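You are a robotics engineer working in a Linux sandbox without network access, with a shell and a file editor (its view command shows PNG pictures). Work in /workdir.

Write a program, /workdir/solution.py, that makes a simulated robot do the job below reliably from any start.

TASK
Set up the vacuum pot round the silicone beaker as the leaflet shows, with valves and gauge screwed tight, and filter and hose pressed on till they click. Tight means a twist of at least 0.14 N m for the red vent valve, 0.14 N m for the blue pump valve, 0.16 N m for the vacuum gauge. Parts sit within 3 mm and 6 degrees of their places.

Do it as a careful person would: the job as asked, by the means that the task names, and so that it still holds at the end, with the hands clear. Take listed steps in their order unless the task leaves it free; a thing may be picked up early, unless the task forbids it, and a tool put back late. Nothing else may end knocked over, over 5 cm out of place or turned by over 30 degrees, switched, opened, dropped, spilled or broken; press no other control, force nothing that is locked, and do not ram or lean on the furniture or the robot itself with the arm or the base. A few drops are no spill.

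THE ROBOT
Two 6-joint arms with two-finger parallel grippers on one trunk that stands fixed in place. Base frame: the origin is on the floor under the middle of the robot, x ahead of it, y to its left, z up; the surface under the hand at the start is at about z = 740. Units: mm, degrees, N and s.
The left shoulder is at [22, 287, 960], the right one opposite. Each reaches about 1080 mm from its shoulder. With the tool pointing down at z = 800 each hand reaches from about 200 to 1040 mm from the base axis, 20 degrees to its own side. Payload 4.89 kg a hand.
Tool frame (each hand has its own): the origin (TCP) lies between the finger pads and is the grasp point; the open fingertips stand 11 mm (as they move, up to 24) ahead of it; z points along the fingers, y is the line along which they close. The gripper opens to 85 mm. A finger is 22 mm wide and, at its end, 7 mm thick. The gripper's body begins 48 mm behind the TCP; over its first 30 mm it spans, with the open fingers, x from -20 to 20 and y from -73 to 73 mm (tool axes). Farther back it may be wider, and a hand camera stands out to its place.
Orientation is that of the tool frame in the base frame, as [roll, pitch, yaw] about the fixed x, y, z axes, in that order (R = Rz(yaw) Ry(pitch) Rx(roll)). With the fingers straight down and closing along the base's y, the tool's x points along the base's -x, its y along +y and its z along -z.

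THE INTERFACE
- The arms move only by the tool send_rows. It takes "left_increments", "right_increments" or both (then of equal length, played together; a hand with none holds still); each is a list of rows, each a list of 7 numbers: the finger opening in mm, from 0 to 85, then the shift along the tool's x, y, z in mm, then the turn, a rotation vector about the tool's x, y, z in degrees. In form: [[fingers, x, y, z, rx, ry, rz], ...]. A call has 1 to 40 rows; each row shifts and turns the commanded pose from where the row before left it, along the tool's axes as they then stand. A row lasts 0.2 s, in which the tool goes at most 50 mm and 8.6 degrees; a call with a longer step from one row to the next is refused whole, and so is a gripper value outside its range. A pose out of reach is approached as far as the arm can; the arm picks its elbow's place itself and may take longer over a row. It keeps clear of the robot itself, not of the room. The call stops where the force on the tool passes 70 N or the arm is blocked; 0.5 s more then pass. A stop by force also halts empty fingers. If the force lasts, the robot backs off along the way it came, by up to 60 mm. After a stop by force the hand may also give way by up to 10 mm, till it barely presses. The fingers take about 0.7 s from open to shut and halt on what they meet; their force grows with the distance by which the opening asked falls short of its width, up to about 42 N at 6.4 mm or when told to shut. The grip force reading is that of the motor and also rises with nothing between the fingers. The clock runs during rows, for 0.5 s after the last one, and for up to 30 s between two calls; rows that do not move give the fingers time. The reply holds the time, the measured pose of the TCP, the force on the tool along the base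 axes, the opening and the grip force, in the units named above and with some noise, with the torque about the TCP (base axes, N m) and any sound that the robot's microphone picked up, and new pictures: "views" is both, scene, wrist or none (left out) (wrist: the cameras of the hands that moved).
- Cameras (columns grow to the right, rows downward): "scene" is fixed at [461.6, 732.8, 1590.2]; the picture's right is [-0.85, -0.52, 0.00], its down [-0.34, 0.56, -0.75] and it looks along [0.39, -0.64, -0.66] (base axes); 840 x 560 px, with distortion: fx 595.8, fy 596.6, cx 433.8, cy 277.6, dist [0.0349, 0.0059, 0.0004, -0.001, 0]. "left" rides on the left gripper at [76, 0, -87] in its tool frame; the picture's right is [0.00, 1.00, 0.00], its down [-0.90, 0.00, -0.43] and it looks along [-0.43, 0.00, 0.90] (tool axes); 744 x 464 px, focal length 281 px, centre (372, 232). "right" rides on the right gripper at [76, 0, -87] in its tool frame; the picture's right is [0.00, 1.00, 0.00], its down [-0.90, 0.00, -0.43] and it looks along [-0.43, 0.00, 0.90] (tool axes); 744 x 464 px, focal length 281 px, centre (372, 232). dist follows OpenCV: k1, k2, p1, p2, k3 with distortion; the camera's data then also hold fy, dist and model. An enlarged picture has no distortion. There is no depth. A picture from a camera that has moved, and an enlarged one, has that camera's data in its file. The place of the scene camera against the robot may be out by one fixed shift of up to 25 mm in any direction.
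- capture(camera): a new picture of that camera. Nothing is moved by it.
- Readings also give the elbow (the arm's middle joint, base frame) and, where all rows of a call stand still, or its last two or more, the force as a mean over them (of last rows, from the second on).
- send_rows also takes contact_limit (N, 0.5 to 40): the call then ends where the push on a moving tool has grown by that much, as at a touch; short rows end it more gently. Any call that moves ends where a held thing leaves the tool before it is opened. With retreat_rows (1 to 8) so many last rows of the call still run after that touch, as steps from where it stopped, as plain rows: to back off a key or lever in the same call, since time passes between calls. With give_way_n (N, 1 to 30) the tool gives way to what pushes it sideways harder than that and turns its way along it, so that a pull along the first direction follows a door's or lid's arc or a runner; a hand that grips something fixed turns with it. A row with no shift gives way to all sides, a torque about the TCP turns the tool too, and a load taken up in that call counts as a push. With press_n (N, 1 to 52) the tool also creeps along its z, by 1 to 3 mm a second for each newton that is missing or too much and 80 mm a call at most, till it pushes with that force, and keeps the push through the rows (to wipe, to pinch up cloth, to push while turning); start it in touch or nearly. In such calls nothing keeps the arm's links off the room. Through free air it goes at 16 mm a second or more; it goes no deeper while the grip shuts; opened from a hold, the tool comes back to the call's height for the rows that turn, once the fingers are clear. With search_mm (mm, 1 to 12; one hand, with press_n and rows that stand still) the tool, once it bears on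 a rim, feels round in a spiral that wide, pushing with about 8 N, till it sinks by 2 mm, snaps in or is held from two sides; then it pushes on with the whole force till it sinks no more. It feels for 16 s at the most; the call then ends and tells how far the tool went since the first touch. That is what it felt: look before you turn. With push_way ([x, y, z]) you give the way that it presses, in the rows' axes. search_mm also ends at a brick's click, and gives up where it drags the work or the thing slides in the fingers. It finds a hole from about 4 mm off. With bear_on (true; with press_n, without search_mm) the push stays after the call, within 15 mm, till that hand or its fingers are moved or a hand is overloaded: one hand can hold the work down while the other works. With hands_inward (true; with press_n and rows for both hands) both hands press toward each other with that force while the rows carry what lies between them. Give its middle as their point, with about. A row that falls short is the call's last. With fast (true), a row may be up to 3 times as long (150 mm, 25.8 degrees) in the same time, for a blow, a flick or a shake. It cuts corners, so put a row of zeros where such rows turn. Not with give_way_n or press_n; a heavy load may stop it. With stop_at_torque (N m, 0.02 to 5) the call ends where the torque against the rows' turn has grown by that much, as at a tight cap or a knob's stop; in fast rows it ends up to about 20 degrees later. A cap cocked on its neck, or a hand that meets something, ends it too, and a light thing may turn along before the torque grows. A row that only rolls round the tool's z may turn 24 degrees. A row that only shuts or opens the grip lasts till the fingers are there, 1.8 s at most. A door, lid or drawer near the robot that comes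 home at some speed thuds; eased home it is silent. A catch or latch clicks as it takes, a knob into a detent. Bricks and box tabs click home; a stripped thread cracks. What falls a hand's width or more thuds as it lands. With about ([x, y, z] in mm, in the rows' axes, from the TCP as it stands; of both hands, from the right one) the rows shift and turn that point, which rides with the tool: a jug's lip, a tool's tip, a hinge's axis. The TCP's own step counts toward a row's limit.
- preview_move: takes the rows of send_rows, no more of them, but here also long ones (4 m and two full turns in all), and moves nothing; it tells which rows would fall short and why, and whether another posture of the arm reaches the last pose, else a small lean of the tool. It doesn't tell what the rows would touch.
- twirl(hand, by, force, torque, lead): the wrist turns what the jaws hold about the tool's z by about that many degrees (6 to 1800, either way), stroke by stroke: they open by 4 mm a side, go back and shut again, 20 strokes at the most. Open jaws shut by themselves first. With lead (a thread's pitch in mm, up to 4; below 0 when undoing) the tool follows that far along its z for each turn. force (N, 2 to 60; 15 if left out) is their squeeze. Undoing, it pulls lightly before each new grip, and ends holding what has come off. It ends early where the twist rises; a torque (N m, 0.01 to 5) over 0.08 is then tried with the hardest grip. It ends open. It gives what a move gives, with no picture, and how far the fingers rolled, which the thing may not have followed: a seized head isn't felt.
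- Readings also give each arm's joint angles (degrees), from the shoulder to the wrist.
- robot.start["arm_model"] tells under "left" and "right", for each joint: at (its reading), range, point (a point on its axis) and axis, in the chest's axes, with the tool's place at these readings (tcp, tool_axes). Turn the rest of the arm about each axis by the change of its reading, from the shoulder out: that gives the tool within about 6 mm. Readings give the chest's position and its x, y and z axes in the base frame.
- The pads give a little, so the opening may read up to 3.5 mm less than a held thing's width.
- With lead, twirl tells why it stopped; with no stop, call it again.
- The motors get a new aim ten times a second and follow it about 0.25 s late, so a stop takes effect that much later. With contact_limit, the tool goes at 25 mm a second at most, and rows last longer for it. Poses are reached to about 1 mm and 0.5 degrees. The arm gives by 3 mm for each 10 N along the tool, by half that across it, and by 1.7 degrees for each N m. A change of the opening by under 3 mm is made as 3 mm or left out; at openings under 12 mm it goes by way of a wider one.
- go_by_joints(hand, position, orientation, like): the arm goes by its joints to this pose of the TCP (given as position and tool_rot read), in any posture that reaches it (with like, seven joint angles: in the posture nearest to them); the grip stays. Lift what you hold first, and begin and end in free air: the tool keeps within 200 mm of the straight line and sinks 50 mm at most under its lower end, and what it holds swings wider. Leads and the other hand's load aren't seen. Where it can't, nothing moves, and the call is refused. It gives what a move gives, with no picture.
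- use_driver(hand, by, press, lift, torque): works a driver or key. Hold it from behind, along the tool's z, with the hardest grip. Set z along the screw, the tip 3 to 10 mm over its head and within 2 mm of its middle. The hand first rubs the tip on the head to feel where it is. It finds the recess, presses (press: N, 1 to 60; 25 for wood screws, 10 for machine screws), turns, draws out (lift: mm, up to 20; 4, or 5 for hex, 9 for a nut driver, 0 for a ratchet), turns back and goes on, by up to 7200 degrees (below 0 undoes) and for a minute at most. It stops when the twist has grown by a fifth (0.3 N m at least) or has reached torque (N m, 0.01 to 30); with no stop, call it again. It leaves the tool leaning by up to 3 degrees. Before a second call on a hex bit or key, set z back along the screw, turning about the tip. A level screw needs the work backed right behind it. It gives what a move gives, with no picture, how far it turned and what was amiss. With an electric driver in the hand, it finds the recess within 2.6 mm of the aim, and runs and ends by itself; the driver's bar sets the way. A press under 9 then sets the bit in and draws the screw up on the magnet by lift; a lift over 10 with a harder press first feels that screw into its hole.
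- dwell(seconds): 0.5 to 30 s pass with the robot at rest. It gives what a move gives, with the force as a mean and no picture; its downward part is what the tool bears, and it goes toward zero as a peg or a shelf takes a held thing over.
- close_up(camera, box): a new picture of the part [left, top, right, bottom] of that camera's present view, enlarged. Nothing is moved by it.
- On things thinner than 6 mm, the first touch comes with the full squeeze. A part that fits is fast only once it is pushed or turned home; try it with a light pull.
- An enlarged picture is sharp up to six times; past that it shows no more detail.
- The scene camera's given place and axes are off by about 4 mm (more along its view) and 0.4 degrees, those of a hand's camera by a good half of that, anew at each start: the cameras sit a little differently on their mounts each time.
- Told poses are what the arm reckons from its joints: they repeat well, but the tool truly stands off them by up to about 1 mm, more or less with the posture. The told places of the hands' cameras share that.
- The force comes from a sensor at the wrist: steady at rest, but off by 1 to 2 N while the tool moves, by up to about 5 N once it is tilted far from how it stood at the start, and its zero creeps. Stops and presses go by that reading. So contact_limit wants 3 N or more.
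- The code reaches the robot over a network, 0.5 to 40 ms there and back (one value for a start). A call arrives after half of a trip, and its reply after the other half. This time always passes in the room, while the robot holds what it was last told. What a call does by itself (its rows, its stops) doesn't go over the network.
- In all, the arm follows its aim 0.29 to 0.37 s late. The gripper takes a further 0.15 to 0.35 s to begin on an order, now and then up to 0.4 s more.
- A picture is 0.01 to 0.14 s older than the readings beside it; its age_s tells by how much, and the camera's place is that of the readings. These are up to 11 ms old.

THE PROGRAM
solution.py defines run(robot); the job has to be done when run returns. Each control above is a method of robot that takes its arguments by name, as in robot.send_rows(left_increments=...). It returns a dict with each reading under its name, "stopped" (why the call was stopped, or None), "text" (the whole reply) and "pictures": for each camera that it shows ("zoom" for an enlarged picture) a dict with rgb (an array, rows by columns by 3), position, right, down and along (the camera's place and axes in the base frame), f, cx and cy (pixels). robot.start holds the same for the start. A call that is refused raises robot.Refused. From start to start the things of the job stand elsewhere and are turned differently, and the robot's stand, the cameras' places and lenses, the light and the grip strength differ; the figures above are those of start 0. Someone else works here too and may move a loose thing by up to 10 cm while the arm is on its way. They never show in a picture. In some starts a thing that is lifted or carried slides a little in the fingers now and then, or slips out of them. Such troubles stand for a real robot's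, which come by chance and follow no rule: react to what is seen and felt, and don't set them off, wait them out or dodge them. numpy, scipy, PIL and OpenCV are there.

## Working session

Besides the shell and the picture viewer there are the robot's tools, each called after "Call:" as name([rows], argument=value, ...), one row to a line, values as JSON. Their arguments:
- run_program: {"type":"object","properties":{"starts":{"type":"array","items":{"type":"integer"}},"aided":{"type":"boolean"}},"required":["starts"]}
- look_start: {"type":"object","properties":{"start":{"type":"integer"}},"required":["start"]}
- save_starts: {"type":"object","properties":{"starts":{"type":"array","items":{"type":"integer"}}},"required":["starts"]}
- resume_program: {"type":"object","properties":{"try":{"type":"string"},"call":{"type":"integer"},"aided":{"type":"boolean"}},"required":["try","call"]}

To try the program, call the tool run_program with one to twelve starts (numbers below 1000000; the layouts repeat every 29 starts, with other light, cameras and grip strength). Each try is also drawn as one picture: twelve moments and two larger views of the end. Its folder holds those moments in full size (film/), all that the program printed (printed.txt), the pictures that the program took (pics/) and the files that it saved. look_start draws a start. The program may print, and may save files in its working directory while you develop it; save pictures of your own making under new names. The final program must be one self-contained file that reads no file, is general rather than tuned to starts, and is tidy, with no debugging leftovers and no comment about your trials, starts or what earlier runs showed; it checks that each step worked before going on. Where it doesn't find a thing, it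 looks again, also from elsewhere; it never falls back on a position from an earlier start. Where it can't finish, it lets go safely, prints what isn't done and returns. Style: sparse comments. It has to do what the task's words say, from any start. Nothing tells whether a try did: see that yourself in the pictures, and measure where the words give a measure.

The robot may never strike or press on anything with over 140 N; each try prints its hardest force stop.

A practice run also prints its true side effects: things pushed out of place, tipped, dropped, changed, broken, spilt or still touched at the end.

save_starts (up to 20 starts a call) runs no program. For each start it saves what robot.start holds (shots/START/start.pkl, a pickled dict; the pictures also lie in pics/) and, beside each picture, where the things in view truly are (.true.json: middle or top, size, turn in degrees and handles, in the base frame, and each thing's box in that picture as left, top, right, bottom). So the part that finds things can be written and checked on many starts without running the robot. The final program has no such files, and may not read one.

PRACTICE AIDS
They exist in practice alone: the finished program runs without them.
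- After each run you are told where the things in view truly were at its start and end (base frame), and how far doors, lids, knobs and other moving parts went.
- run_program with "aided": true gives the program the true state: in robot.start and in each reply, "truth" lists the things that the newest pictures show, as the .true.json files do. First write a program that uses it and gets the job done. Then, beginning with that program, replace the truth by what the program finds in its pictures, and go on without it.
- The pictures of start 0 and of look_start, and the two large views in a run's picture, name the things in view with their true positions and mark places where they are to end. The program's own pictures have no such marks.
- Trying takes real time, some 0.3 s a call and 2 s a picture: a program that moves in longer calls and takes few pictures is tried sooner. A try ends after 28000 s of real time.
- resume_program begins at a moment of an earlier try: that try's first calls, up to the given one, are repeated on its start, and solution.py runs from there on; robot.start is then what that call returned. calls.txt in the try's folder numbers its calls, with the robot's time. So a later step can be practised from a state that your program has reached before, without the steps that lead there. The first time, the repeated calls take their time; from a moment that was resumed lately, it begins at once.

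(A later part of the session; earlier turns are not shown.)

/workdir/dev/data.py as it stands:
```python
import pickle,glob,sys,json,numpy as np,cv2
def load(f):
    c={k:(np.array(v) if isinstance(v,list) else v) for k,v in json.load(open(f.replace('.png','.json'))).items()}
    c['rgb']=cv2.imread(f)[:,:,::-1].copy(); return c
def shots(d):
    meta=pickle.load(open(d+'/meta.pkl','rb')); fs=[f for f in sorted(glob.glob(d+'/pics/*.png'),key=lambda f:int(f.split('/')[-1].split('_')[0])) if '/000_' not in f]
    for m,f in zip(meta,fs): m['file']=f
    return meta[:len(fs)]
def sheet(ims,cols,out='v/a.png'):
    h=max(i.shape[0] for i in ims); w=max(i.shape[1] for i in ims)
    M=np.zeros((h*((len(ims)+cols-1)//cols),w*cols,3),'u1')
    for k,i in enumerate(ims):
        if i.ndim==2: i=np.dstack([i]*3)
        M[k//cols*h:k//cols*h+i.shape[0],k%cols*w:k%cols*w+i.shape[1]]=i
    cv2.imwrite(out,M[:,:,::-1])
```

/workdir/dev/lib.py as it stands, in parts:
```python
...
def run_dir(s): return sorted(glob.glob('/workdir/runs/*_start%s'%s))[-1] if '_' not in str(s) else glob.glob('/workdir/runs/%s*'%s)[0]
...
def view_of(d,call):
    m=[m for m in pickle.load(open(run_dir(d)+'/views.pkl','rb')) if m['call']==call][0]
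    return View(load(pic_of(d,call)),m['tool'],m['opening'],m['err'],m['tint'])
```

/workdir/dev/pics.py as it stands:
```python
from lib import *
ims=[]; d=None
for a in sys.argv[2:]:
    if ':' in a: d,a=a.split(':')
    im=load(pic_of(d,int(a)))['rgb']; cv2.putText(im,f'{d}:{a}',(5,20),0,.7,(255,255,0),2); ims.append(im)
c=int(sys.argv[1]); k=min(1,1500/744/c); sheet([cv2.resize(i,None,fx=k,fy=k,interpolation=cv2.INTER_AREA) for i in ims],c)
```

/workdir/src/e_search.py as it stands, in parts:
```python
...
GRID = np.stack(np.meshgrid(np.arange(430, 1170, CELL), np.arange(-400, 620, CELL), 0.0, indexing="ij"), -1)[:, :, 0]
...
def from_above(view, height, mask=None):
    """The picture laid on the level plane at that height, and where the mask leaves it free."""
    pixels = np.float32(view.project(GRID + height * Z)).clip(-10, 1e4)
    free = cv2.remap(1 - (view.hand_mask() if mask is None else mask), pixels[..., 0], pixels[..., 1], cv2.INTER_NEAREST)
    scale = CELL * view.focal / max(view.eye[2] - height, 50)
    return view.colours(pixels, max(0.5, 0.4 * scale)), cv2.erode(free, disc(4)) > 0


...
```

View /workdir/runs/029_start88/film.png

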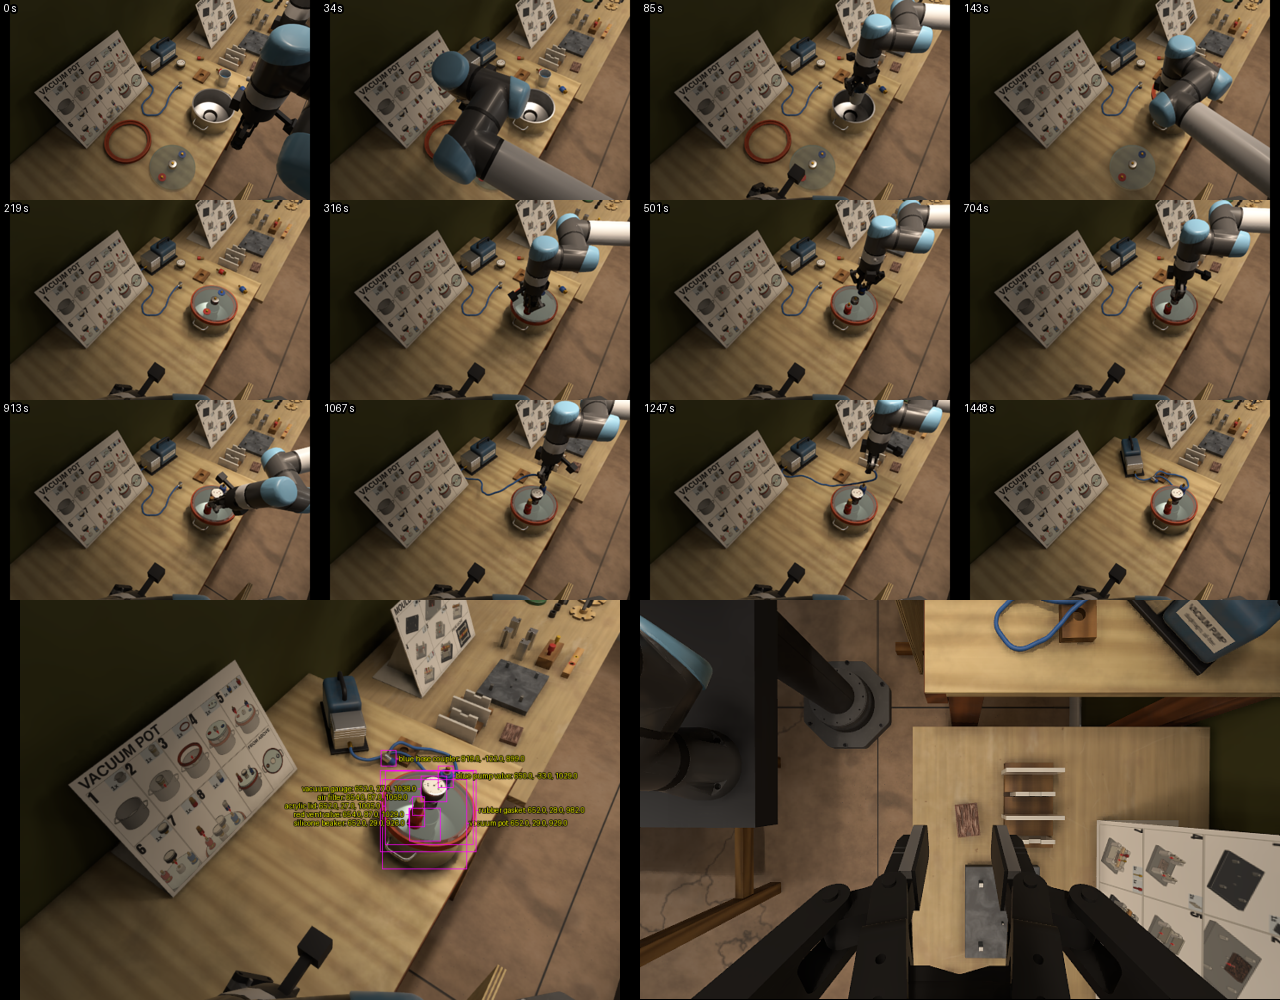

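```bash
cd /workdir && cat > dev/tr.sh <<'E'
#!/bin/sh
# tr.sh RUN from to
sed -n "/$2/,/${3:-^END}/p" runs/$1/trace.txt | grep -v '!! take\|!! screw\|!! mount\|ok put_down\|!! seek' | sed 's/ support True/ sup/; s/stopped in row/row/; s/(right hand): //; s/(left hand): //; s/; the commanded.*on[e]*'"'"'//; s/ tilt 0.0//; s/\.0,/,/g; s/\.0\]/]/g; s/\.0 t/ t/; s/  */ /g' | cut -c1-170 | awk '/ lower /{printf "%s",substr($0,index($0,"lower")+5,index($0," F ")-index($0,"lower")-5); n=1; next} {if(n)print ""; n=0; print}' | grep -v "stroke True False"
E
chmod +x dev/tr.sh; dev/tr.sh 029_start92 "DONE gauge" | head -80
```

```text
[326 713] DONE gauge cpu 91
[326 713] PLAN filter SHUNT [ 705.7 -210.9 887.1] right 6.1 w 18.7 32 pick lean 45 tw -110 hi place lean 45 tw -110 hi yaw -108
[329 726] locate 0.77 0.77 by [-0.9 0.3 0. ] filter [ 938.4 -186.1 887.1] yaw 69 tilt 90.2 TRUE [939, -186] 878.0 y69 t90
[333 734] took 0.78 shown 0.79 [-0.4 -0. 0.7] 0.4 w 18.9 filter [ 938.6 -186. 887.2] yaw 70 tilt 90.2 TRUE [939, -186] 908.0 y-12 t90 F [-1.2 -1.5 -2. ]
[336 739] held 0.92 [-0. 0. 0.8] 0.2 filter [ 713.3 -192.6 917.7] yaw 70 tilt 90.0 TRUE [713, -193] 908.0 y-24 t90
 [ 50.5 -302.8 -153.4]
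[341 748] !! put_on the filter now lies where it is easier to take
[341 748] PLAN filter right 1.4 w 18.7 32 pick lean 30 tw 70 lo place lean 60 tw 180 hi yaw 180
[344 754] locate 0.85 0.85 by [ 1.3 -1.8 -0.1] filter [ 713.6 -195.9 887. ] yaw 69 tilt 89.6 TRUE [714, -195] 876.0 y-21 t90
[348 761] took 0.83 shown 0.78 [-0. -0. 0.] 0.3 w 18.9 filter [ 712.9 -195.5 887.1] yaw 69 tilt 89.9 TRUE [713, -195] 906.0 y-20 t90 F [ 1.2 0.5 -1.6]
[352 785] held 0.78 [0.6 0.3 1.1] 0.2 SLID filter [ 656.3 92.3 1110. ] yaw 180 tilt 0.1 TRUE [655, 92] 1111.0 y-172 t0
[352 785] sup 0.69 0.76 by [ 0.4 -2.1 -0.1] seat [ 655.5 89.6 1040.3] red valve [ 655.5 89.6 1000.6] yaw 2 TRUE [656, 90] 1002.0 y170 t0
[356 790] held 0.83 [-0.3 -0.3 0.1] 1.0 filter [ 655.8 89.4 1064.3] yaw 180 tilt 0.1 TRUE [655, 90] 1065.0 y-171 t0
[356 790] sup 0.64 0.43 by [ 0. 0.1 -0. ] seat [ 655.5 89.7 1040.3] red valve [ 655.5 89.7 1000.6] yaw 1 TRUE [656, 90] 1002.0 y170 t0
 [ 0.4 6.9 14. ] [0.6 0. 9.9] [-1.3 0. 12.8] [ 2.4 0. 10.9] [ 1.3 -1.7 12.2] [ 1.2 2. 12.2] [-0.6 -1.9 13.4] [-1. 2. 13.4] [-3.3 0. 14.2] [ 2.5 -1.2 11.7] [ 3. 1.5 12.4] [ 5.5 0.4 14. ] [-2.8 -2.7 14.1] [-2.5 1.4 13.9] [ 6.4 -2.4 14. ] [ 6.3 1.6 13.6] [-4.8 -0.3 14. ] [ 9. -0.5 13.9] [ 2.7 -4.6 14. ] [ 2.4 3.7 13.7] [-4.4 -2.8 14.1] [-3.8 1.4 13.9]
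[400 874] !! put_on the filter doesn't go on
[406 901] held 0.93 [-0.4 -0.2 -0.9] 1.5 filter [ 715.7 -195.6 917.2] yaw 69 tilt 90.0 TRUE [716, -195] 906.0 y-9 t92
 [ 51.3 -301.2 -154.3]
[411 910] PLAN filter right 4.4 w 18.7 32 pick lean 30 tw 69 lo place lean 60 tw 180 hi yaw 180
[414 913] locate 0.83 0.82 by [-0.3 0.8 -0.3] filter [ 712.3 -194.6 886.8] yaw 70 tilt 89.4 TRUE [713, -194] 876.0 y-20 t90
[418 921] took 0.77 shown 0.76 [ 0. -0. -0.1] 0.1 w 18.5 filter [ 712.2 -194.6 886.9] yaw 70 tilt 89.7 TRUE [713, -194] 906.0 y-20 t90 F [ 1.2 0.3 -2.2]
[422 942] held 0.77 [0.7 0.1 0.8] 0.4 SLID filter [ 657.1 90.4 1110.2] yaw 180 tilt 0.2 TRUE [656, 90] 1111.0 y-168 t0
[422 942] sup 0.72 0.74 by [ 0.5 0.1 -1.3] seat [ 656. 89.8 1039. ] red valve [656. 89.8 999.3] yaw -0 TRUE [656, 90] 1002.0 y170 t0
[426 947] held 0.84 [-0.5 0. -0.1] 1.1 filter [ 655.9 89.8 1062.7] yaw 180 tilt 0.3 TRUE [655, 90] 1063.0 y-168 t0
[426 947] sup 0.65 0.38 by [-0.3 0. 0.1] seat [ 655.6 89.9 1039.1] red valve [655.6 89.9 999.4] yaw 0 TRUE [656, 90] 1002.0 y170 t0
 [ 0. 7.3 15.5] [ 0.7 -0.3 8. ]
[438 967] sup 0.78 0.71 by [ 0.1 -0.2 1.7] seat [ 655.8 89.6 1040.8] red valve [ 655.8 89.6 1001.1] yaw 0 TRUE [656, 90] 1002.0 y170 t0
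[438 967] inspect 0.78 0.71 0.62 0.61 off [ 0.4 -0.2 1.2] filter [ 656.1 89.4 1042. ] yaw 180 TRUE [656, 89] 1042.0 y-167 t0
[438 967] STROKE filter right 1 lean 0 tw -0 hi
[441 979] sup 0.92 0.62 by [-0.3 -0.6 0.8] seat [ 655.5 89. 1041.6] red valve [ 655.5 89. 1001.9] yaw -0 TRUE [656, 90] 1002.0 y170 t0
[441 979] !! inspect the filter doesn't sit right
[441 979] !! press the filter doesn't sit right
[441 979] PLAN filter left 0.9 w 18.7 34 pick lean 0 tw -120 hi place lean 4 tw -102 hi yaw 180
[446 996] locate 0.74 0.74 by [ 1.3 -0.9 -0. ] filter [ 654.6 87.4 1041.9] yaw 180 tilt 3.8 TRUE [656, 89] 1042.0 y-167 t0
[450 1004] took 0.44 shown 0.44 [ 0. 0. -0.] 0.1 w 18.9 filter [ 655.3 87.4 1041.9] yaw 180 tilt 3.8 TRUE [656, 89] 1073.0 y-166 t0 F [ 0. -0.1 -0.8]
[453 1006] held 0.81 [ 0.5 -0.5 1. ] 1.9 SLID filter [ 655.5 88.9 1110.7] yaw -180 tilt 2.1 TRUE [657, 91] 1111.0 y-166 t4
[453 1006] sup 0.70 0.55 by [-1. -1.8 0. ] seat [ 654.5 87.3 1041.6] red valve [ 654.5 87.3 1001.9] yaw 2 TRUE [656, 90] 1002.0 y170 t0
[457 1011] held 0.62 [ 0.6 0.1 -0.1] 0.9 filter [ 653.3 86.9 1064.7] yaw 180 tilt 0.2 TRUE [655, 89] 1065.0 y-166 t2
[457 1011] sup 0.64 0.54 by [ 0.2 0.3 -0.1] seat [ 654.7 87.6 1041.5] red valve [ 654.7 87.6 1001.8] yaw 0 TRUE [656, 90] 1002.0 y170 t0
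 [ 6.6 -3.2 12.6] [0.5 0.4 9.5] [ 1.8 3. 12.7] [ 0. -0.2 -0.2]
[466 1032] > left ['heard: snap'] F [-1.6 0.9 17.8] w 18.9
[473 1038] sup 0.66 0.50 by [-0.3 0.5 -1.3] seat [ 654.4 88.1 1040.3] red valve [ 654.4 88.1 1000.6] yaw 1 TRUE [656, 90] 1002.0 y170 t0
[473 1038] inspect 0.66 0.50 0.60 0.63 off [0.4 0.1 0.3] filter [ 654.8 88.2 1040.6] yaw -179 TRUE [656, 90] 1041.0 y-166 t0
[473 1038] DONE filter cpu 132
[473 1038] PLAN coupler right 1.4 w 18.7 32 pick lean 45 tw -81 hi place lean 45 tw -89 lo yaw 2
[478 1052] locate 0.75 0.74 by [ 0.6 -0.5 0.1] coupler [832.1 47.4 887. ] yaw -82 tilt 90.2 TRUE [827, 46] 878.0 y8 t90
[482 1059] took 0.63 shown 0.63 [ 0.1 -0. -0.3] 0.1 w 18.9 coupler [832.2 47.8 887. ] yaw -82 tilt 90.2 TRUE [827, 46] 907.0 y72 t89 F [-0.8 -1.5 -1.9]
[483 1069] > right ['heard: thud', 'row 32 the held thing left the tool] F [-0.7 -0.8 -1.5] w 0.0
[483 1069] !! put_on the right arm stopped: row 32 the held thing left the tool; the commanded pose is now the measured one
[487 1071] ok seek None
[487 1071] PLAN coupler right 1.5 w 18.7 32 pick lean 45 tw -103 hi place lean 45 tw -86 lo yaw 2
[490 1077] locate 0.75 0.74 by [ 0.2 -0.1 0.2] coupler [848.9 44.2 887. ] yaw -104 tilt 90.0 TRUE [844, 45] 878.0 y3 t90
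[494 1084] took 0.64 shown 0.64 [ 0.4 -0.1 -0.6] 0.1 w 18.9 coupler [848.3 44.4 887. ] yaw -104 tilt 90.1 TRUE [843, 45] 906.0 y-132 t93 F [-1.4 -1. -2.7]
[494 1084] !! put_on no clear way for the right arm
[498 1098] held 0.65 [ 0. 0.2 -1.2] 0.3 coupler [848.3 44.8 916.6] yaw -104 tilt 90.2 TRUE [843, 45] 906.0 y-132 t93
 [ 193.7 93.6 -154.6]
[503 1107] PLAN coupler right 1.6 w 18.7 32 pick lean 45 tw -104 lo place lean 45 tw -86 hi yaw 2
[506 1120] locate 0.70 0.70 by [ 0.7 -0.2 0. ] coupler [848.6 44.3 887. ] yaw -105 tilt 90.1 TRUE [843, 45] 878.0 y11 t90
[510 1128] took 0.71 shown 0.71 [ 0. -0. -0.1] 0.0 w 18.9 coupler [849.2 43.9 887.2] yaw -105 tilt 90.5 TRUE [843, 44] 907.0 y-21 t90 F [-1.3 -1.2 -2.1]
[510 1128] !! put_on no clear way for the right arm
[514 1146] held 0.70 [-0. -0.1 0.2] 0.1 coupler [849.1 44.1 916.1] yaw -105 tilt 90.5 TRUE [844, 45] 906.0 y-28 t90
 [ 195.4 93.4 -154.1]
[519 1155] PLAN coupler right 3.4 w 18.7 32 pick lean 15 tw -105 lo place lean 75 tw -57 hi yaw 32
[522 1159] locate 0.67 0.67 by [-1.5 -0.1 0.1] coupler [847.7 43.8 887.2] yaw -105 tilt 90.5 TRUE [842, 45] 878.0 y5 t90
[526 1166] took 0.67 shown 0.67 [ 0.1 -0. -0.1] 0.2 w 18.9 coupler [848.3 43.7 887.2] yaw -105 tilt 90.5 TRUE [843, 45] 907.0 y-15 t90 F [-0.4 -0.5 -2. ]
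[527 1176] > right ['row 39 the held thing left the tool] F [ 0. -0.2 -1.4] w 0.0
[527 1176] !! put_on the right arm stopped: row 39 the held thing left the tool; the commanded pose is now the measured one
[531 1183] ok seek None
[531 1183] PLAN coupler right 1.6 w 18.7 32 pick lean 45 tw -51 hi place lean 46 tw -77 lo yaw 2
[534 1188] locate 0.71 0.70 by [-0.3 0.3 0. ] coupler [792.9 -84.3 887.1] yaw -51 tilt 90.7 TRUE [790, -89] 877.0 y80 t84
[538 1196] took 0.68 shown 0.68 [-0.2 -0. 0.1] 0.3 w 18.9 coupler [793.7 -85.5 887.1] yaw -52 tilt 90.6 TRUE [790, -90] 906.0 y62 t86 F [-0.7 -1.4 -1.2]
[539 1198] > right ['row 4 the held thing left the tool] F [-0.4 -1.5 -0.1] w 0.0
[539 1198] !! put_on the right arm stopped: row 4 the held thing left the tool; the commanded pose is now the measured one
[543 1201] ok seek None
[543 1201] PLAN coupler right 1.5 w 18.7 32 pick lean 45 tw -50 lo place lean 45 tw -85 hi yaw 2
[546 1211] locate 0.57 0.57 by [-1. 2.4 0. ] coupler [784.4 -84.9 887. ] yaw -52 tilt 89.9 TRUE [782, -90] 877.0 y84 t83
[550 1219] > right ['row 4 the held thing left the tool] F [-0.7 -1.5 -1.1] w 0.0
[550 1219] !! put_on the coupler has left the fingers
[554 1228] ok seek None
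[554 1228] PLAN coupler right 3.3 w 18.7 32 pick lean 15 tw -50 lo place lean 75 tw -64 hi yaw 17
```

```bash
cd /workdir && grep -h SLID runs/029_*/trace.txt | cut -c1-190; dev/tr.sh 029_start89 "DONE lid" | head -50
```

```text
[118 187]   held 0.84 [-0.4  0.1 -0.2] 1.6 SLID lid [ 648.9   27.4 1055.5] yaw -93 tilt 1.5 TRUE [650.0, 27.0] 1055.0 y-93.0 t0
[163 276]   held 0.86 [-1.8 -0.2  1.1] 0.1 SLID red valve [ 656.7   87.5 1017.9] yaw 180 tilt 0.0 TRUE [655.0, 88.0] 1019.0 y-157.0 t1
[225 427]   held 0.58 [-1.1  0.2 -0.3] 1.1 SLID blue valve [ 648.5  -31.7 1070.9] yaw -180 tilt 1.4 TRUE [649.0, -31.0] 1071.0 y-179.0 t1
[427 882]   held 0.61 [ 1.2 -0.1  6.2] 7.8 SLID filter [ 656.6   83.9 1106.5] yaw 165 tilt 7.7 TRUE [654.0, 85.0] 1110.0 y-171.0 t0
[559 1142]   held 0.36 [ 1.  -0.   1.1] 0.7 SLID coupler [ 651.5  -33.2 1107.7] yaw -2 tilt 0.8 TRUE [655.0, -35.0] 1105.0 y-113.0 t12
[612 1256]   held 0.39 [ 1.2 -0.2  1.4] 0.9 SLID coupler [855.3 -44.2 906.5] yaw 83 tilt 0.8 TRUE [857.0, -42.0] 904.0 y-27.0 t14
[644 1303]   held 0.40 [1.3 0.1 1.5] 1.4 SLID coupler [ 653.9  -33.6 1061.5] yaw -2 tilt 1.5 TRUE [657.0, -31.0] 1063.0 y-71.0 t9
[706 1420]   held 0.33 [2.4 0.  2.5] 1.6 SLID coupler [854.2 -42.4 906.6] yaw 81 tilt 1.7 TRUE [850.0, -52.0] 910.0 y-10.0 t88
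[118 188]   held 0.82 [-1.3  0.   0.6] 0.8 SLID lid [ 794.6   34.5 1054.3] yaw -92 tilt 0.9 TRUE [793.0, 36.0] 1055.0 y-92.0 t0
[144 240]   held 0.68 [-4.3 -0.2  6.4] 1.9 SLID red valve [ 797.7   98.2 1062.8] yaw -105 tilt 2.1 TRUE [796.0, 95.0] 1069.0 y-104.0 t1
[55 82]   held 0.69 [-1.   0.4 -0.3] 0.5 SLID beaker [ 653.5   31.4 1008.8] yaw -0 tilt 0.5 TRUE [653.0, 32.0] 1007.0 y138.0 t0
[59 90]   held 0.67 [ 1.6 -0.3  0.1] 1.1 SLID beaker [657.   29.6 905.1] yaw 0 tilt 1.2 TRUE [656.0, 31.0] 903.0 y138.0 t1
[80 147]   held 0.66 [-0.7 -0.4  1.1] 0.5 SLID gasket [ 654.6   30.3 1041.9] yaw -1 tilt 0.6 TRUE [655.0, 32.0] 1041.0 y98.0 t1
[134 248]   held 0.70 [ 1.  -0.7  2.5] 0.1 SLID red valve [ 653.8   86.4 1070.4] yaw 60 tilt 0.1 TRUE [655.0, 89.0] 1071.0 y160.0 t1
[206 417]   held 0.81 [-1.8 -0.5  0.4] 0.8 SLID blue valve [ 658.3  -30.3 1072. ] yaw -150 tilt 0.8 TRUE [657.0, -31.0] 1072.0 y-149.0 t1
[271 574]   held 0.69 [-1.3 -0.4  3.7] 0.6 SLID gauge [ 656.2   29.8 1084.1] yaw 15 tilt 0.5 TRUE [657.0, 30.0] 1084.0 y49.0 t0
[275 580]   held 0.74 [-0.6  0.2  4.1] 0.4 SLID gauge [ 656.9   30.7 1031.1] yaw 15 tilt 0.3 TRUE [658.0, 31.0] 1030.0 y49.0 t1
[352 785]   held 0.78 [0.6 0.3 1.1] 0.2 SLID filter [ 656.3   92.3 1110. ] yaw 180 tilt 0.1 TRUE [655.0, 92.0] 1111.0 y-172.0 t0
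[422 942]   held 0.77 [0.7 0.1 0.8] 0.4 SLID filter [ 657.1   90.4 1110.2] yaw 180 tilt 0.2 TRUE [656.0, 90.0] 1111.0 y-168.0 t0
[453 1006]   held 0.81 [ 0.5 -0.5  1. ] 1.9 SLID filter [ 655.5   88.9 1110.7] yaw -180 tilt 2.1 TRUE [657.0, 91.0] 1111.0 y-166.0 t4
[565 1260]   held 0.41 [1.2 0.5 0.9] 0.9 SLID coupler [ 658.9  -30.  1111.8] yaw 16 tilt 1.1 TRUE [661.0, -31.0] 1087.0 y50.0 t142
[69 86]   held 0.67 [-1.4  0.   0.3] 0.7 SLID beaker [ 652.1   26.6 1008.6] yaw 0 tilt 0.7 TRUE [653.0, 26.0] 1007.0 y-90.0 t0
[94 145]   held 0.64 [ 0.7 -0.1  0.6] 0.1 SLID gasket [ 650.3   28.5 1039.5] yaw 0 tilt 0.4 TRUE [650.0, 29.0] 1039.0 y-87.0 t1
[117 189]   held 0.81 [ 0.2  0.6 -1.2] 1.6 SLID lid [ 652.2   27.1 1055. ] yaw -162 tilt 1.8 TRUE [653.0, 28.0] 1054.0 y-162.0 t0
[216 405]   held 0.72 [-1.7 -0.3  1.1] 1.5 SLID blue valve [ 596.5   10.  1073.4] yaw -180 tilt 1.4 TRUE [594.0, 10.0] 1073.0 y-176.0 t1
[406 848]   held 0.78 [-3.3 -0.7  2.7] 0.7 SLID filter [ 712.8   47.3 1112.9] yaw -166 tilt 0.7 TRUE [708.0, 47.0] 1113.0 y164.0 t1
[411 860]   held 0.77 [ 2.9  0.8 -2.3] 2.6 SLID filter [713.1 176.8 920.5] yaw 81 tilt 87.1 TRUE [713.0, 177.0] 909.0 y172.0 t90
[430 900]   held 0.74 [ 0.8 -0.   0.7] 0.4 SLID filter [ 710.4   45.6 1111.3] yaw -165 tilt 0.1 TRUE [709.0, 45.0] 1115.0 y159.0 t1
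[482 1003]   held 0.69 [ 0.7  0.  -2.5] 0.8 SLID filter [710.8 177.3 918.8] yaw 79 tilt 89.8 TRUE [711.0, 179.0] 905.0 y170.0 t90
[498 1039]   held 0.93 [ 1.2 -0.5  3.3] 0.7 SLID filter [ 707.7   41.3 1110.4] yaw 60 tilt 0.6 TRUE [709.0, 44.0] 1112.0 y28.0 t0
[669 1363]   held 0.57 [-1.7  0.8  0.6] 2.2 SLID coupler [ 596.7   12.4 1111.1] yaw -73 tilt 1.7 TRUE [599.0, 10.0] 1110.0 y-143.0 t4
[131 206] DONE lid cpu 66
[131 206] PLAN red valve right 1.2 w 26.8 42 pick lean 30 tw 93 lo place lean 60 tw -105 hi yaw -105
[136 220] locate 0.73 0.74 by [-0.3 1.1 -0.3] red valve [ 712.4 -257.2 891.4] yaw 93 tilt 89.9 TRUE [712, -257] 878.0 y-87 t90
[140 227] took 0.73 shown 0.72 [0.1 0. 0.6] 0.8 w 26.9 red valve [ 712.1 -256.7 891.2] yaw 92 tilt 89.6 TRUE [712, -257] 908.0 y8 t90 F [0.6 0.8 0.5]
[144 240] held 0.68 [-4.3 -0.2 6.4] 1.9 SLID red valve [ 797.7 98.2 1062.8] yaw -105 tilt 2.1 TRUE [796, 95] 1069.0 y-104 t1
[144 240] sup 0.82 0.94 by [-1.1 1.2 -0.7] seat [ 795.6 94.9 1000.7] lid [794.6 34.9 983.1] yaw -91 TRUE [793, 35] 984.0 y-92 t0
[148 245] held 0.69 [ 0.1 0.1 -0. ] 0.7 red valve [ 795.3 95.2 1018.1] yaw -105 tilt 0.1 TRUE [794, 93] 1024.0 y-104 t1
[148 245] sup 0.89 1.01 by [-0. 0.1 -0.4] seat [ 795.5 95. 1000.3] lid [794.6 35. 982.7] yaw -91 TRUE [793, 35] 984.0 y-92 t0
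 [-3.5 1.1 2.9] [0.1 0.1 2.4] [-0.4 -1.1 2.7] [ 0.2 1.8 -0.7]
[159 264] STROKE red valve left 31 lean 0 tw 120 hi
[167 283] sup 0.55 0.68 by [-1.9 -0.6 0.5] seat [ 793.7 94.4 1000.8] lid [792.3 34.4 983.2] yaw -91 TRUE [792, 34] 984.0 y-92 t0
[167 283] !! inspect the red valve doesn't sit right
[167 283] PLAN red valve left 0.9 w 26.8 42 pick lean 0 tw -61 hi place lean 4 tw -107 hi yaw -150
[170 294] locate 0.59 0.60 by [ 3.2 -0.8 0.1] red valve [ 797.1 93.2 1004.4] yaw -106 tilt 4.0 TRUE [795, 94] 1006.0 y-105 t0
[174 302] took 0.58 shown 0.70 [ 3.7 0.1 -0.4] 7.7 w 26.9 red valve [ 797.8 93.4 1004.4] yaw -106 tilt 4.0 TRUE [796, 95] 1035.0 y-105 t2 F [ 1. -0.5 -1. ]
[177 306] held 0.67 [-1.4 -0.3 0.4] 1.3 red valve [ 793.3 94.4 1070.3] yaw -150 tilt 0.4 TRUE [792, 96] 1071.0 y-150 t7
[177 306] sup 0.61 0.42 by [3.3 0.3 1.4] seat [ 797. 94.7 1002.3] lid [795. 34.7 984.7] yaw -92 TRUE [793, 36] 984.0 y-92 t0
[181 311] held 0.65 [0.2 0.3 0.2] 0.6 red valve [ 797.3 94.2 1019.8] yaw -150 tilt 0.1 TRUE [796, 96] 1020.0 y-150 t6
[181 311] sup 0.61 0.66 by [ 0.4 -0.7 0.5] seat [ 797.3 94. 1002.8] lid [795.5 34.1 985.2] yaw -92 TRUE [793, 36] 984.0 y-92 t0
 [ 3.2 -0.8 5.3] [-0.6 -0.4 5.3] [-0.1 1.2 5.2] [-1.1 -1.7 5.1] [-1.9 -0.1 5.1] [ 1. -0.7 5.5] [-1.7 1. 5.4] [1.4 0. 5.5] [-0.2 0.9 5.4] [-2.2 -2.5 1.6]
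[204 351] STROKE red valve left 31 lean 0 tw 120 hi
[210 363] sup 0.58 0.74 by [-3.2 1.5 -0.7] seat [ 794.2 95.5 1002.1] lid [793.1 35.5 984.5] yaw -91 TRUE [792, 36] 984.0 y-92 t0
[210 363] inspect 0.58 0.74 0.46 0.45 off [-0.4 0.9 2.6] red valve [ 793.7 96.4 1004.7] yaw -149 TRUE [795, 96] 1006.0 y-150 t0
[238 450] > left ['row 13 the torque grew by the amount asked] F [ 0.1 -0.5 0.3] w 26.9
[253 465] stroke False True zero -0.02 twist 0.27 F [ 0.3 -0.5 0. ] w 26.4 z -1.0
[256 469] DONE red valve cpu 80
[256 469] PLAN blue valve SHUNT [ 723.5 -183.4 891.6] right 6.8 w 54.0 70.0 pick lean 45 tw -171 lo place lean 45 tw -171 lo yaw -78
[261 485] locate 0.65 0.65 by [ 2. 1.1 -0.3] blue valve [ 978.3 -198.6 891.6] yaw -81 tilt 90.6 TRUE [978, -198] 878.0 y176 t90
[265 494] took 0.58 shown 0.62 [-0.5 -0.1 0.7] 0.0 w 53.2 blue valve [ 978.3 -198.5 891.6] yaw -81 tilt 90.6 TRUE [980, -198] 907.0 y9 t90 F [-0.6 0.5 1.4]
[268 499] held 0.72 [-0.6 -0.2 0.4] 0.1 blue valve [ 729.7 -210.2 921.5] yaw -80 tilt 91.1 TRUE [731, -210] 906.0 y1 t90
 [ -68.6 -159.2 -110.5]
[273 508] !! put_on the blue valve now lies where it is easier to take
[273 508] PLAN blue valve right 1.1 w 26.8 42 pick lean 45 tw -81 hi place lean 46 tw -180 lo yaw 180
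[276 515] locate 0.69 0.69 by [ 7.9 0.8 -0. ] blue valve [ 736.2 -209.2 891.6] yaw -80 tilt 90.8 TRUE [736, -209] 872.0 y9 t90
[277 518] > right ['row 13 touch'] F [-1.3 -1.8 -0.8] w 42.3
[278 520] !! reach something is in the fingers' way
[278 520] !! put_on something is in the fingers' way
[278 520] PLAN blue valve right 1.2 w 26.8 42 pick lean 45 tw -80 lo place lean 46 tw 165 hi yaw 165
[281 529] locate 0.73 0.76 by [ 0.4 0.2 -0.9] blue valve [ 736.3 -209.1 890.8] yaw -81 tilt 89.5 TRUE [736, -209] 872.0 y9 t90
[282 532] > right ['row 14 touch'] F [-0.4 -1.7 -2.8] w 42.3
[283 533] !! reach something is in the fingers' way
[283 533] !! put_on something is in the fingers' way
[283 533] PLAN blue valve right 1.7 w 26.8 42 pick lean 15 tw -81 lo place lean 75 tw -120 hi yaw -120
[286 536] locate 0.74 0.75 by [ 0.2 -1.2 -0.5] blue valve [ 736.7 -210.3 890.3] yaw -80 tilt 88.8 TRUE [736, -209] 872.0 y9 t90
[287 540] > right ['row 16 touch'] F [-0.8 -0.9 0. ] w 42.3
[288 541] !! reach something is in the fingers' way
[288 541] !! put_on something is in the fingers' way
[288 541] PLAN blue valve right 4.1 w 26.8 42 pick lean 45 tw -80 hi place lean 44 tw -180 lo yaw 180
[291 550] locate 0.75 0.75 by [-0.5 0.7 -0.3] blue valve [ 736.6 -209.5 890. ] yaw -79 tilt 88.4 TRUE [736, -209] 872.0 y9 t90
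[292 554] > right ['row 17 touch'] F [-0.5 -1.5 -2. ] w 42.3
```

```bash
cd /workdir && rm -f v/a.png; python dev/pics.py 2 029_start89:276 286 029_start92:482 565 2>&1 | tail -2; python - <<'E'
import pickle,sys
sys.path.insert(0,'dev')
from lib import *
for d in ('029_start92',): print([m['call'] for m in pickle.load(open(run_dir(d)+'/views.pkl','rb'))][-40:])
E
```

```text
                                                                                                             ~~~~~~~~^^^^^^
ValueError: 482 is not in list
[406, 414, 417, 422, 426, 435, 438, 441, 446, 449, 453, 457, 470, 473, 478, 481, 486, 487, 490, 493, 498, 506, 509, 514, 522, 525, 530, 531, 534, 537, 542, 543, 546, 549, 553, 554, 557, 560, 565, 572]
```

View /workdir/runs/029_start89/film.png

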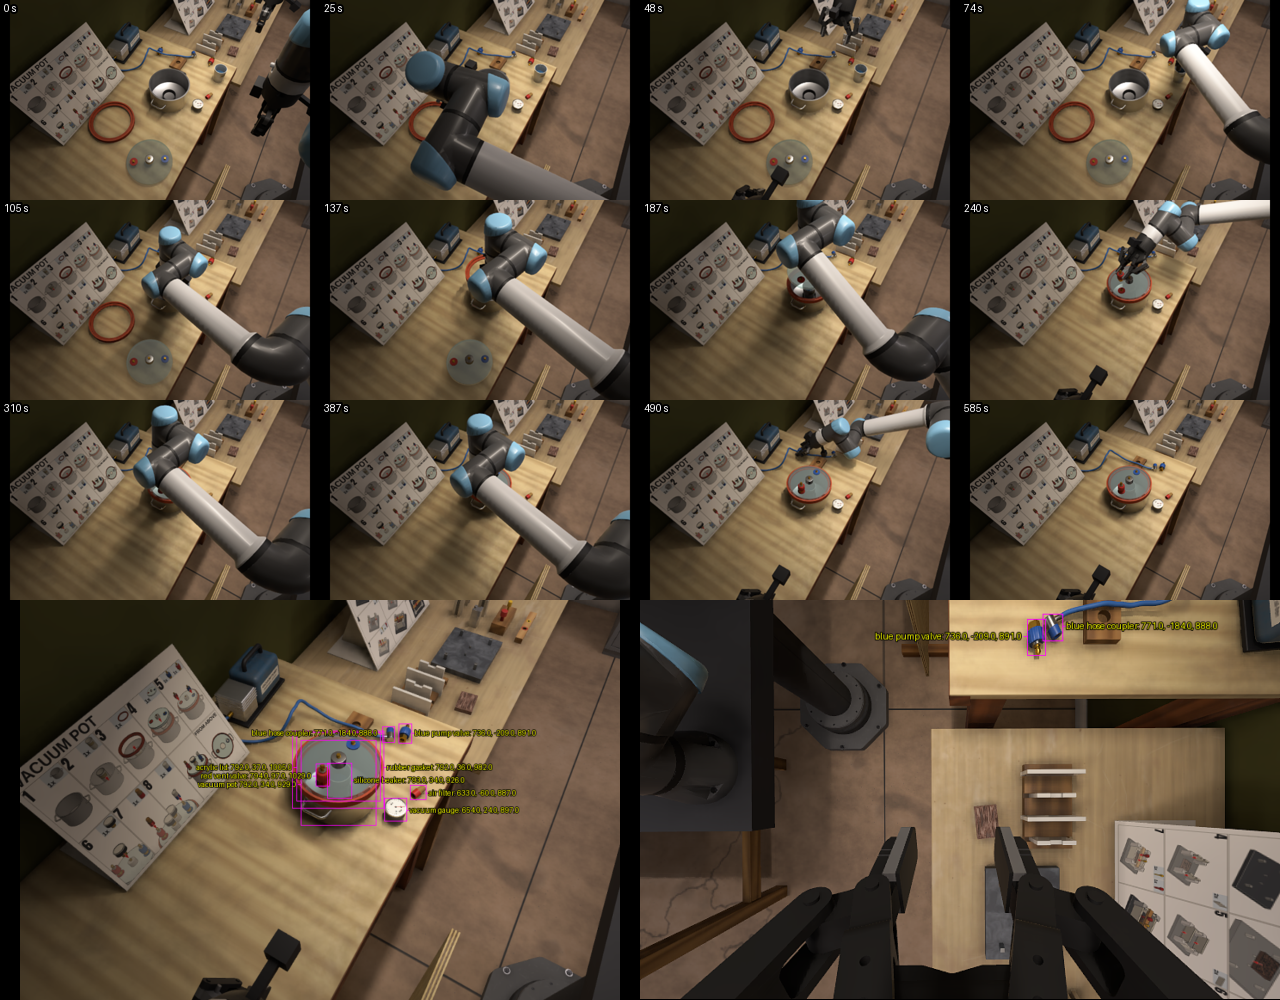

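```bash
cd /workdir && rm -f v/a.png; python dev/pics.py 3 029_start89:261 268 276 029_start92:481 525 565 2>&1 | tail -2; ls runs/029_start89/ runs/029_start89/film; python - <<'E'
import json,glob
for f in sorted(glob.glob('/workdir/runs/029_start89/pics/*.true.json'))[:3]: print(f)
E
```

```text
runs/029_start89/:
calls.txt
film
film.png
pics
printed.txt
scene.pkl
solution.py
trace.txt
views.pkl

runs/029_start89/film:
00_0s.png
01_25s.png
02_48s.png
03_74s.png
04_105s.png
05_137s.png
06_187s.png
07_240s.png
08_310s.png
09_387s.png
10_490s.png
11_585s.png
```

View /workdir/v/a.png

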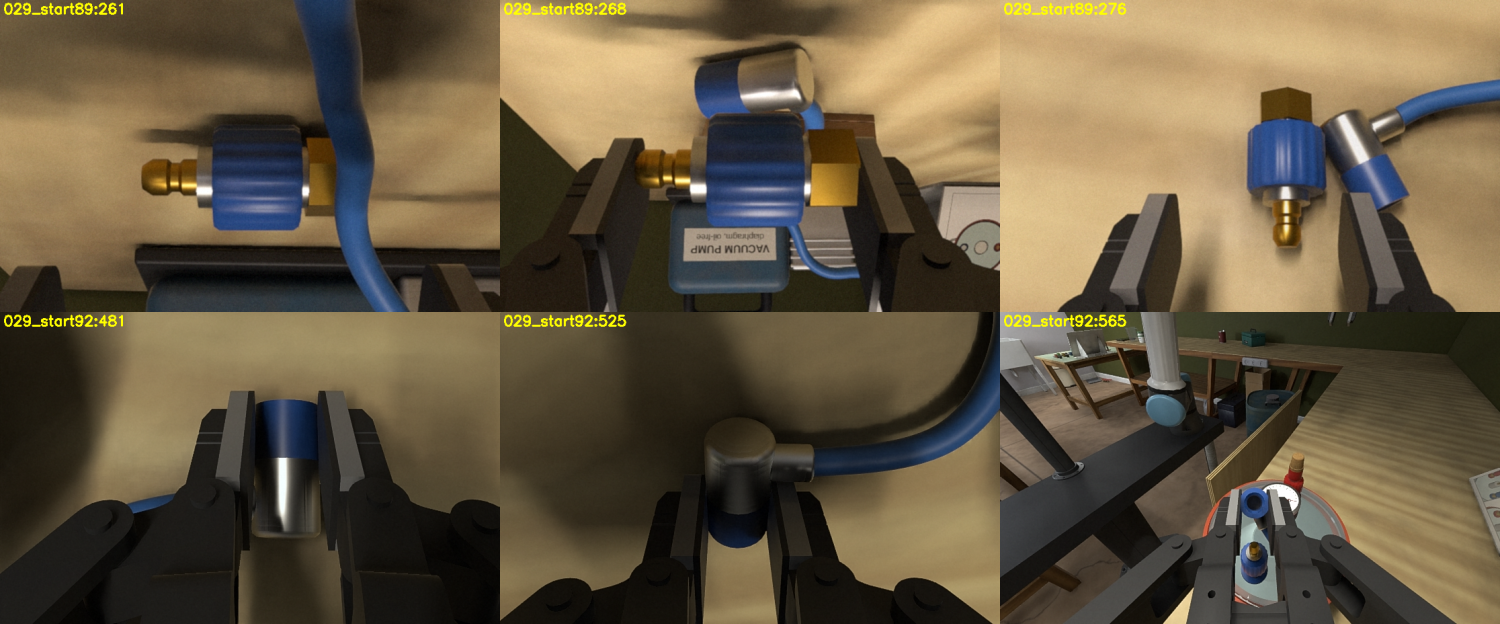

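```bash
cd /workdir && rm -f v/a.png; python - <<'E'
import pickle,sys
sys.path.insert(0,'dev')
from lib import *
ims=[]
for d in ('029_start88','029_start92','029_start94','029_start89'):
    ms=pickle.load(open(run_dir(d)+'/views.pkl','rb'))
    best_=None; out=np.zeros(GRID.shape[:2]+(3,)); near=np.full(GRID.shape[:2],1e9)
    for m in ms:
        if m['call']>65 or m['tool'][2,3]<1100 or m['tint'] is None: continue
        v=view_of(d,m['call'])
        if v.focal>300: continue
        rgb,seen=from_above(v,882); dist=np.where(seen,np.linalg.norm((GRID-v.eye)[...,:2],axis=2),1e9)
        out=np.where((dist<near)[...,None],rgb,out); near=np.minimum(near,dist)
    im=np.clip(out*1.3,0,255).astype('u1')[50:,30:330][::-1,::-1]
    im=cv2.resize(im,None,fx=1.25,fy=1.25)
    ims.append(im)
sheet(ims,4)
E
```

```text
(no output)
```

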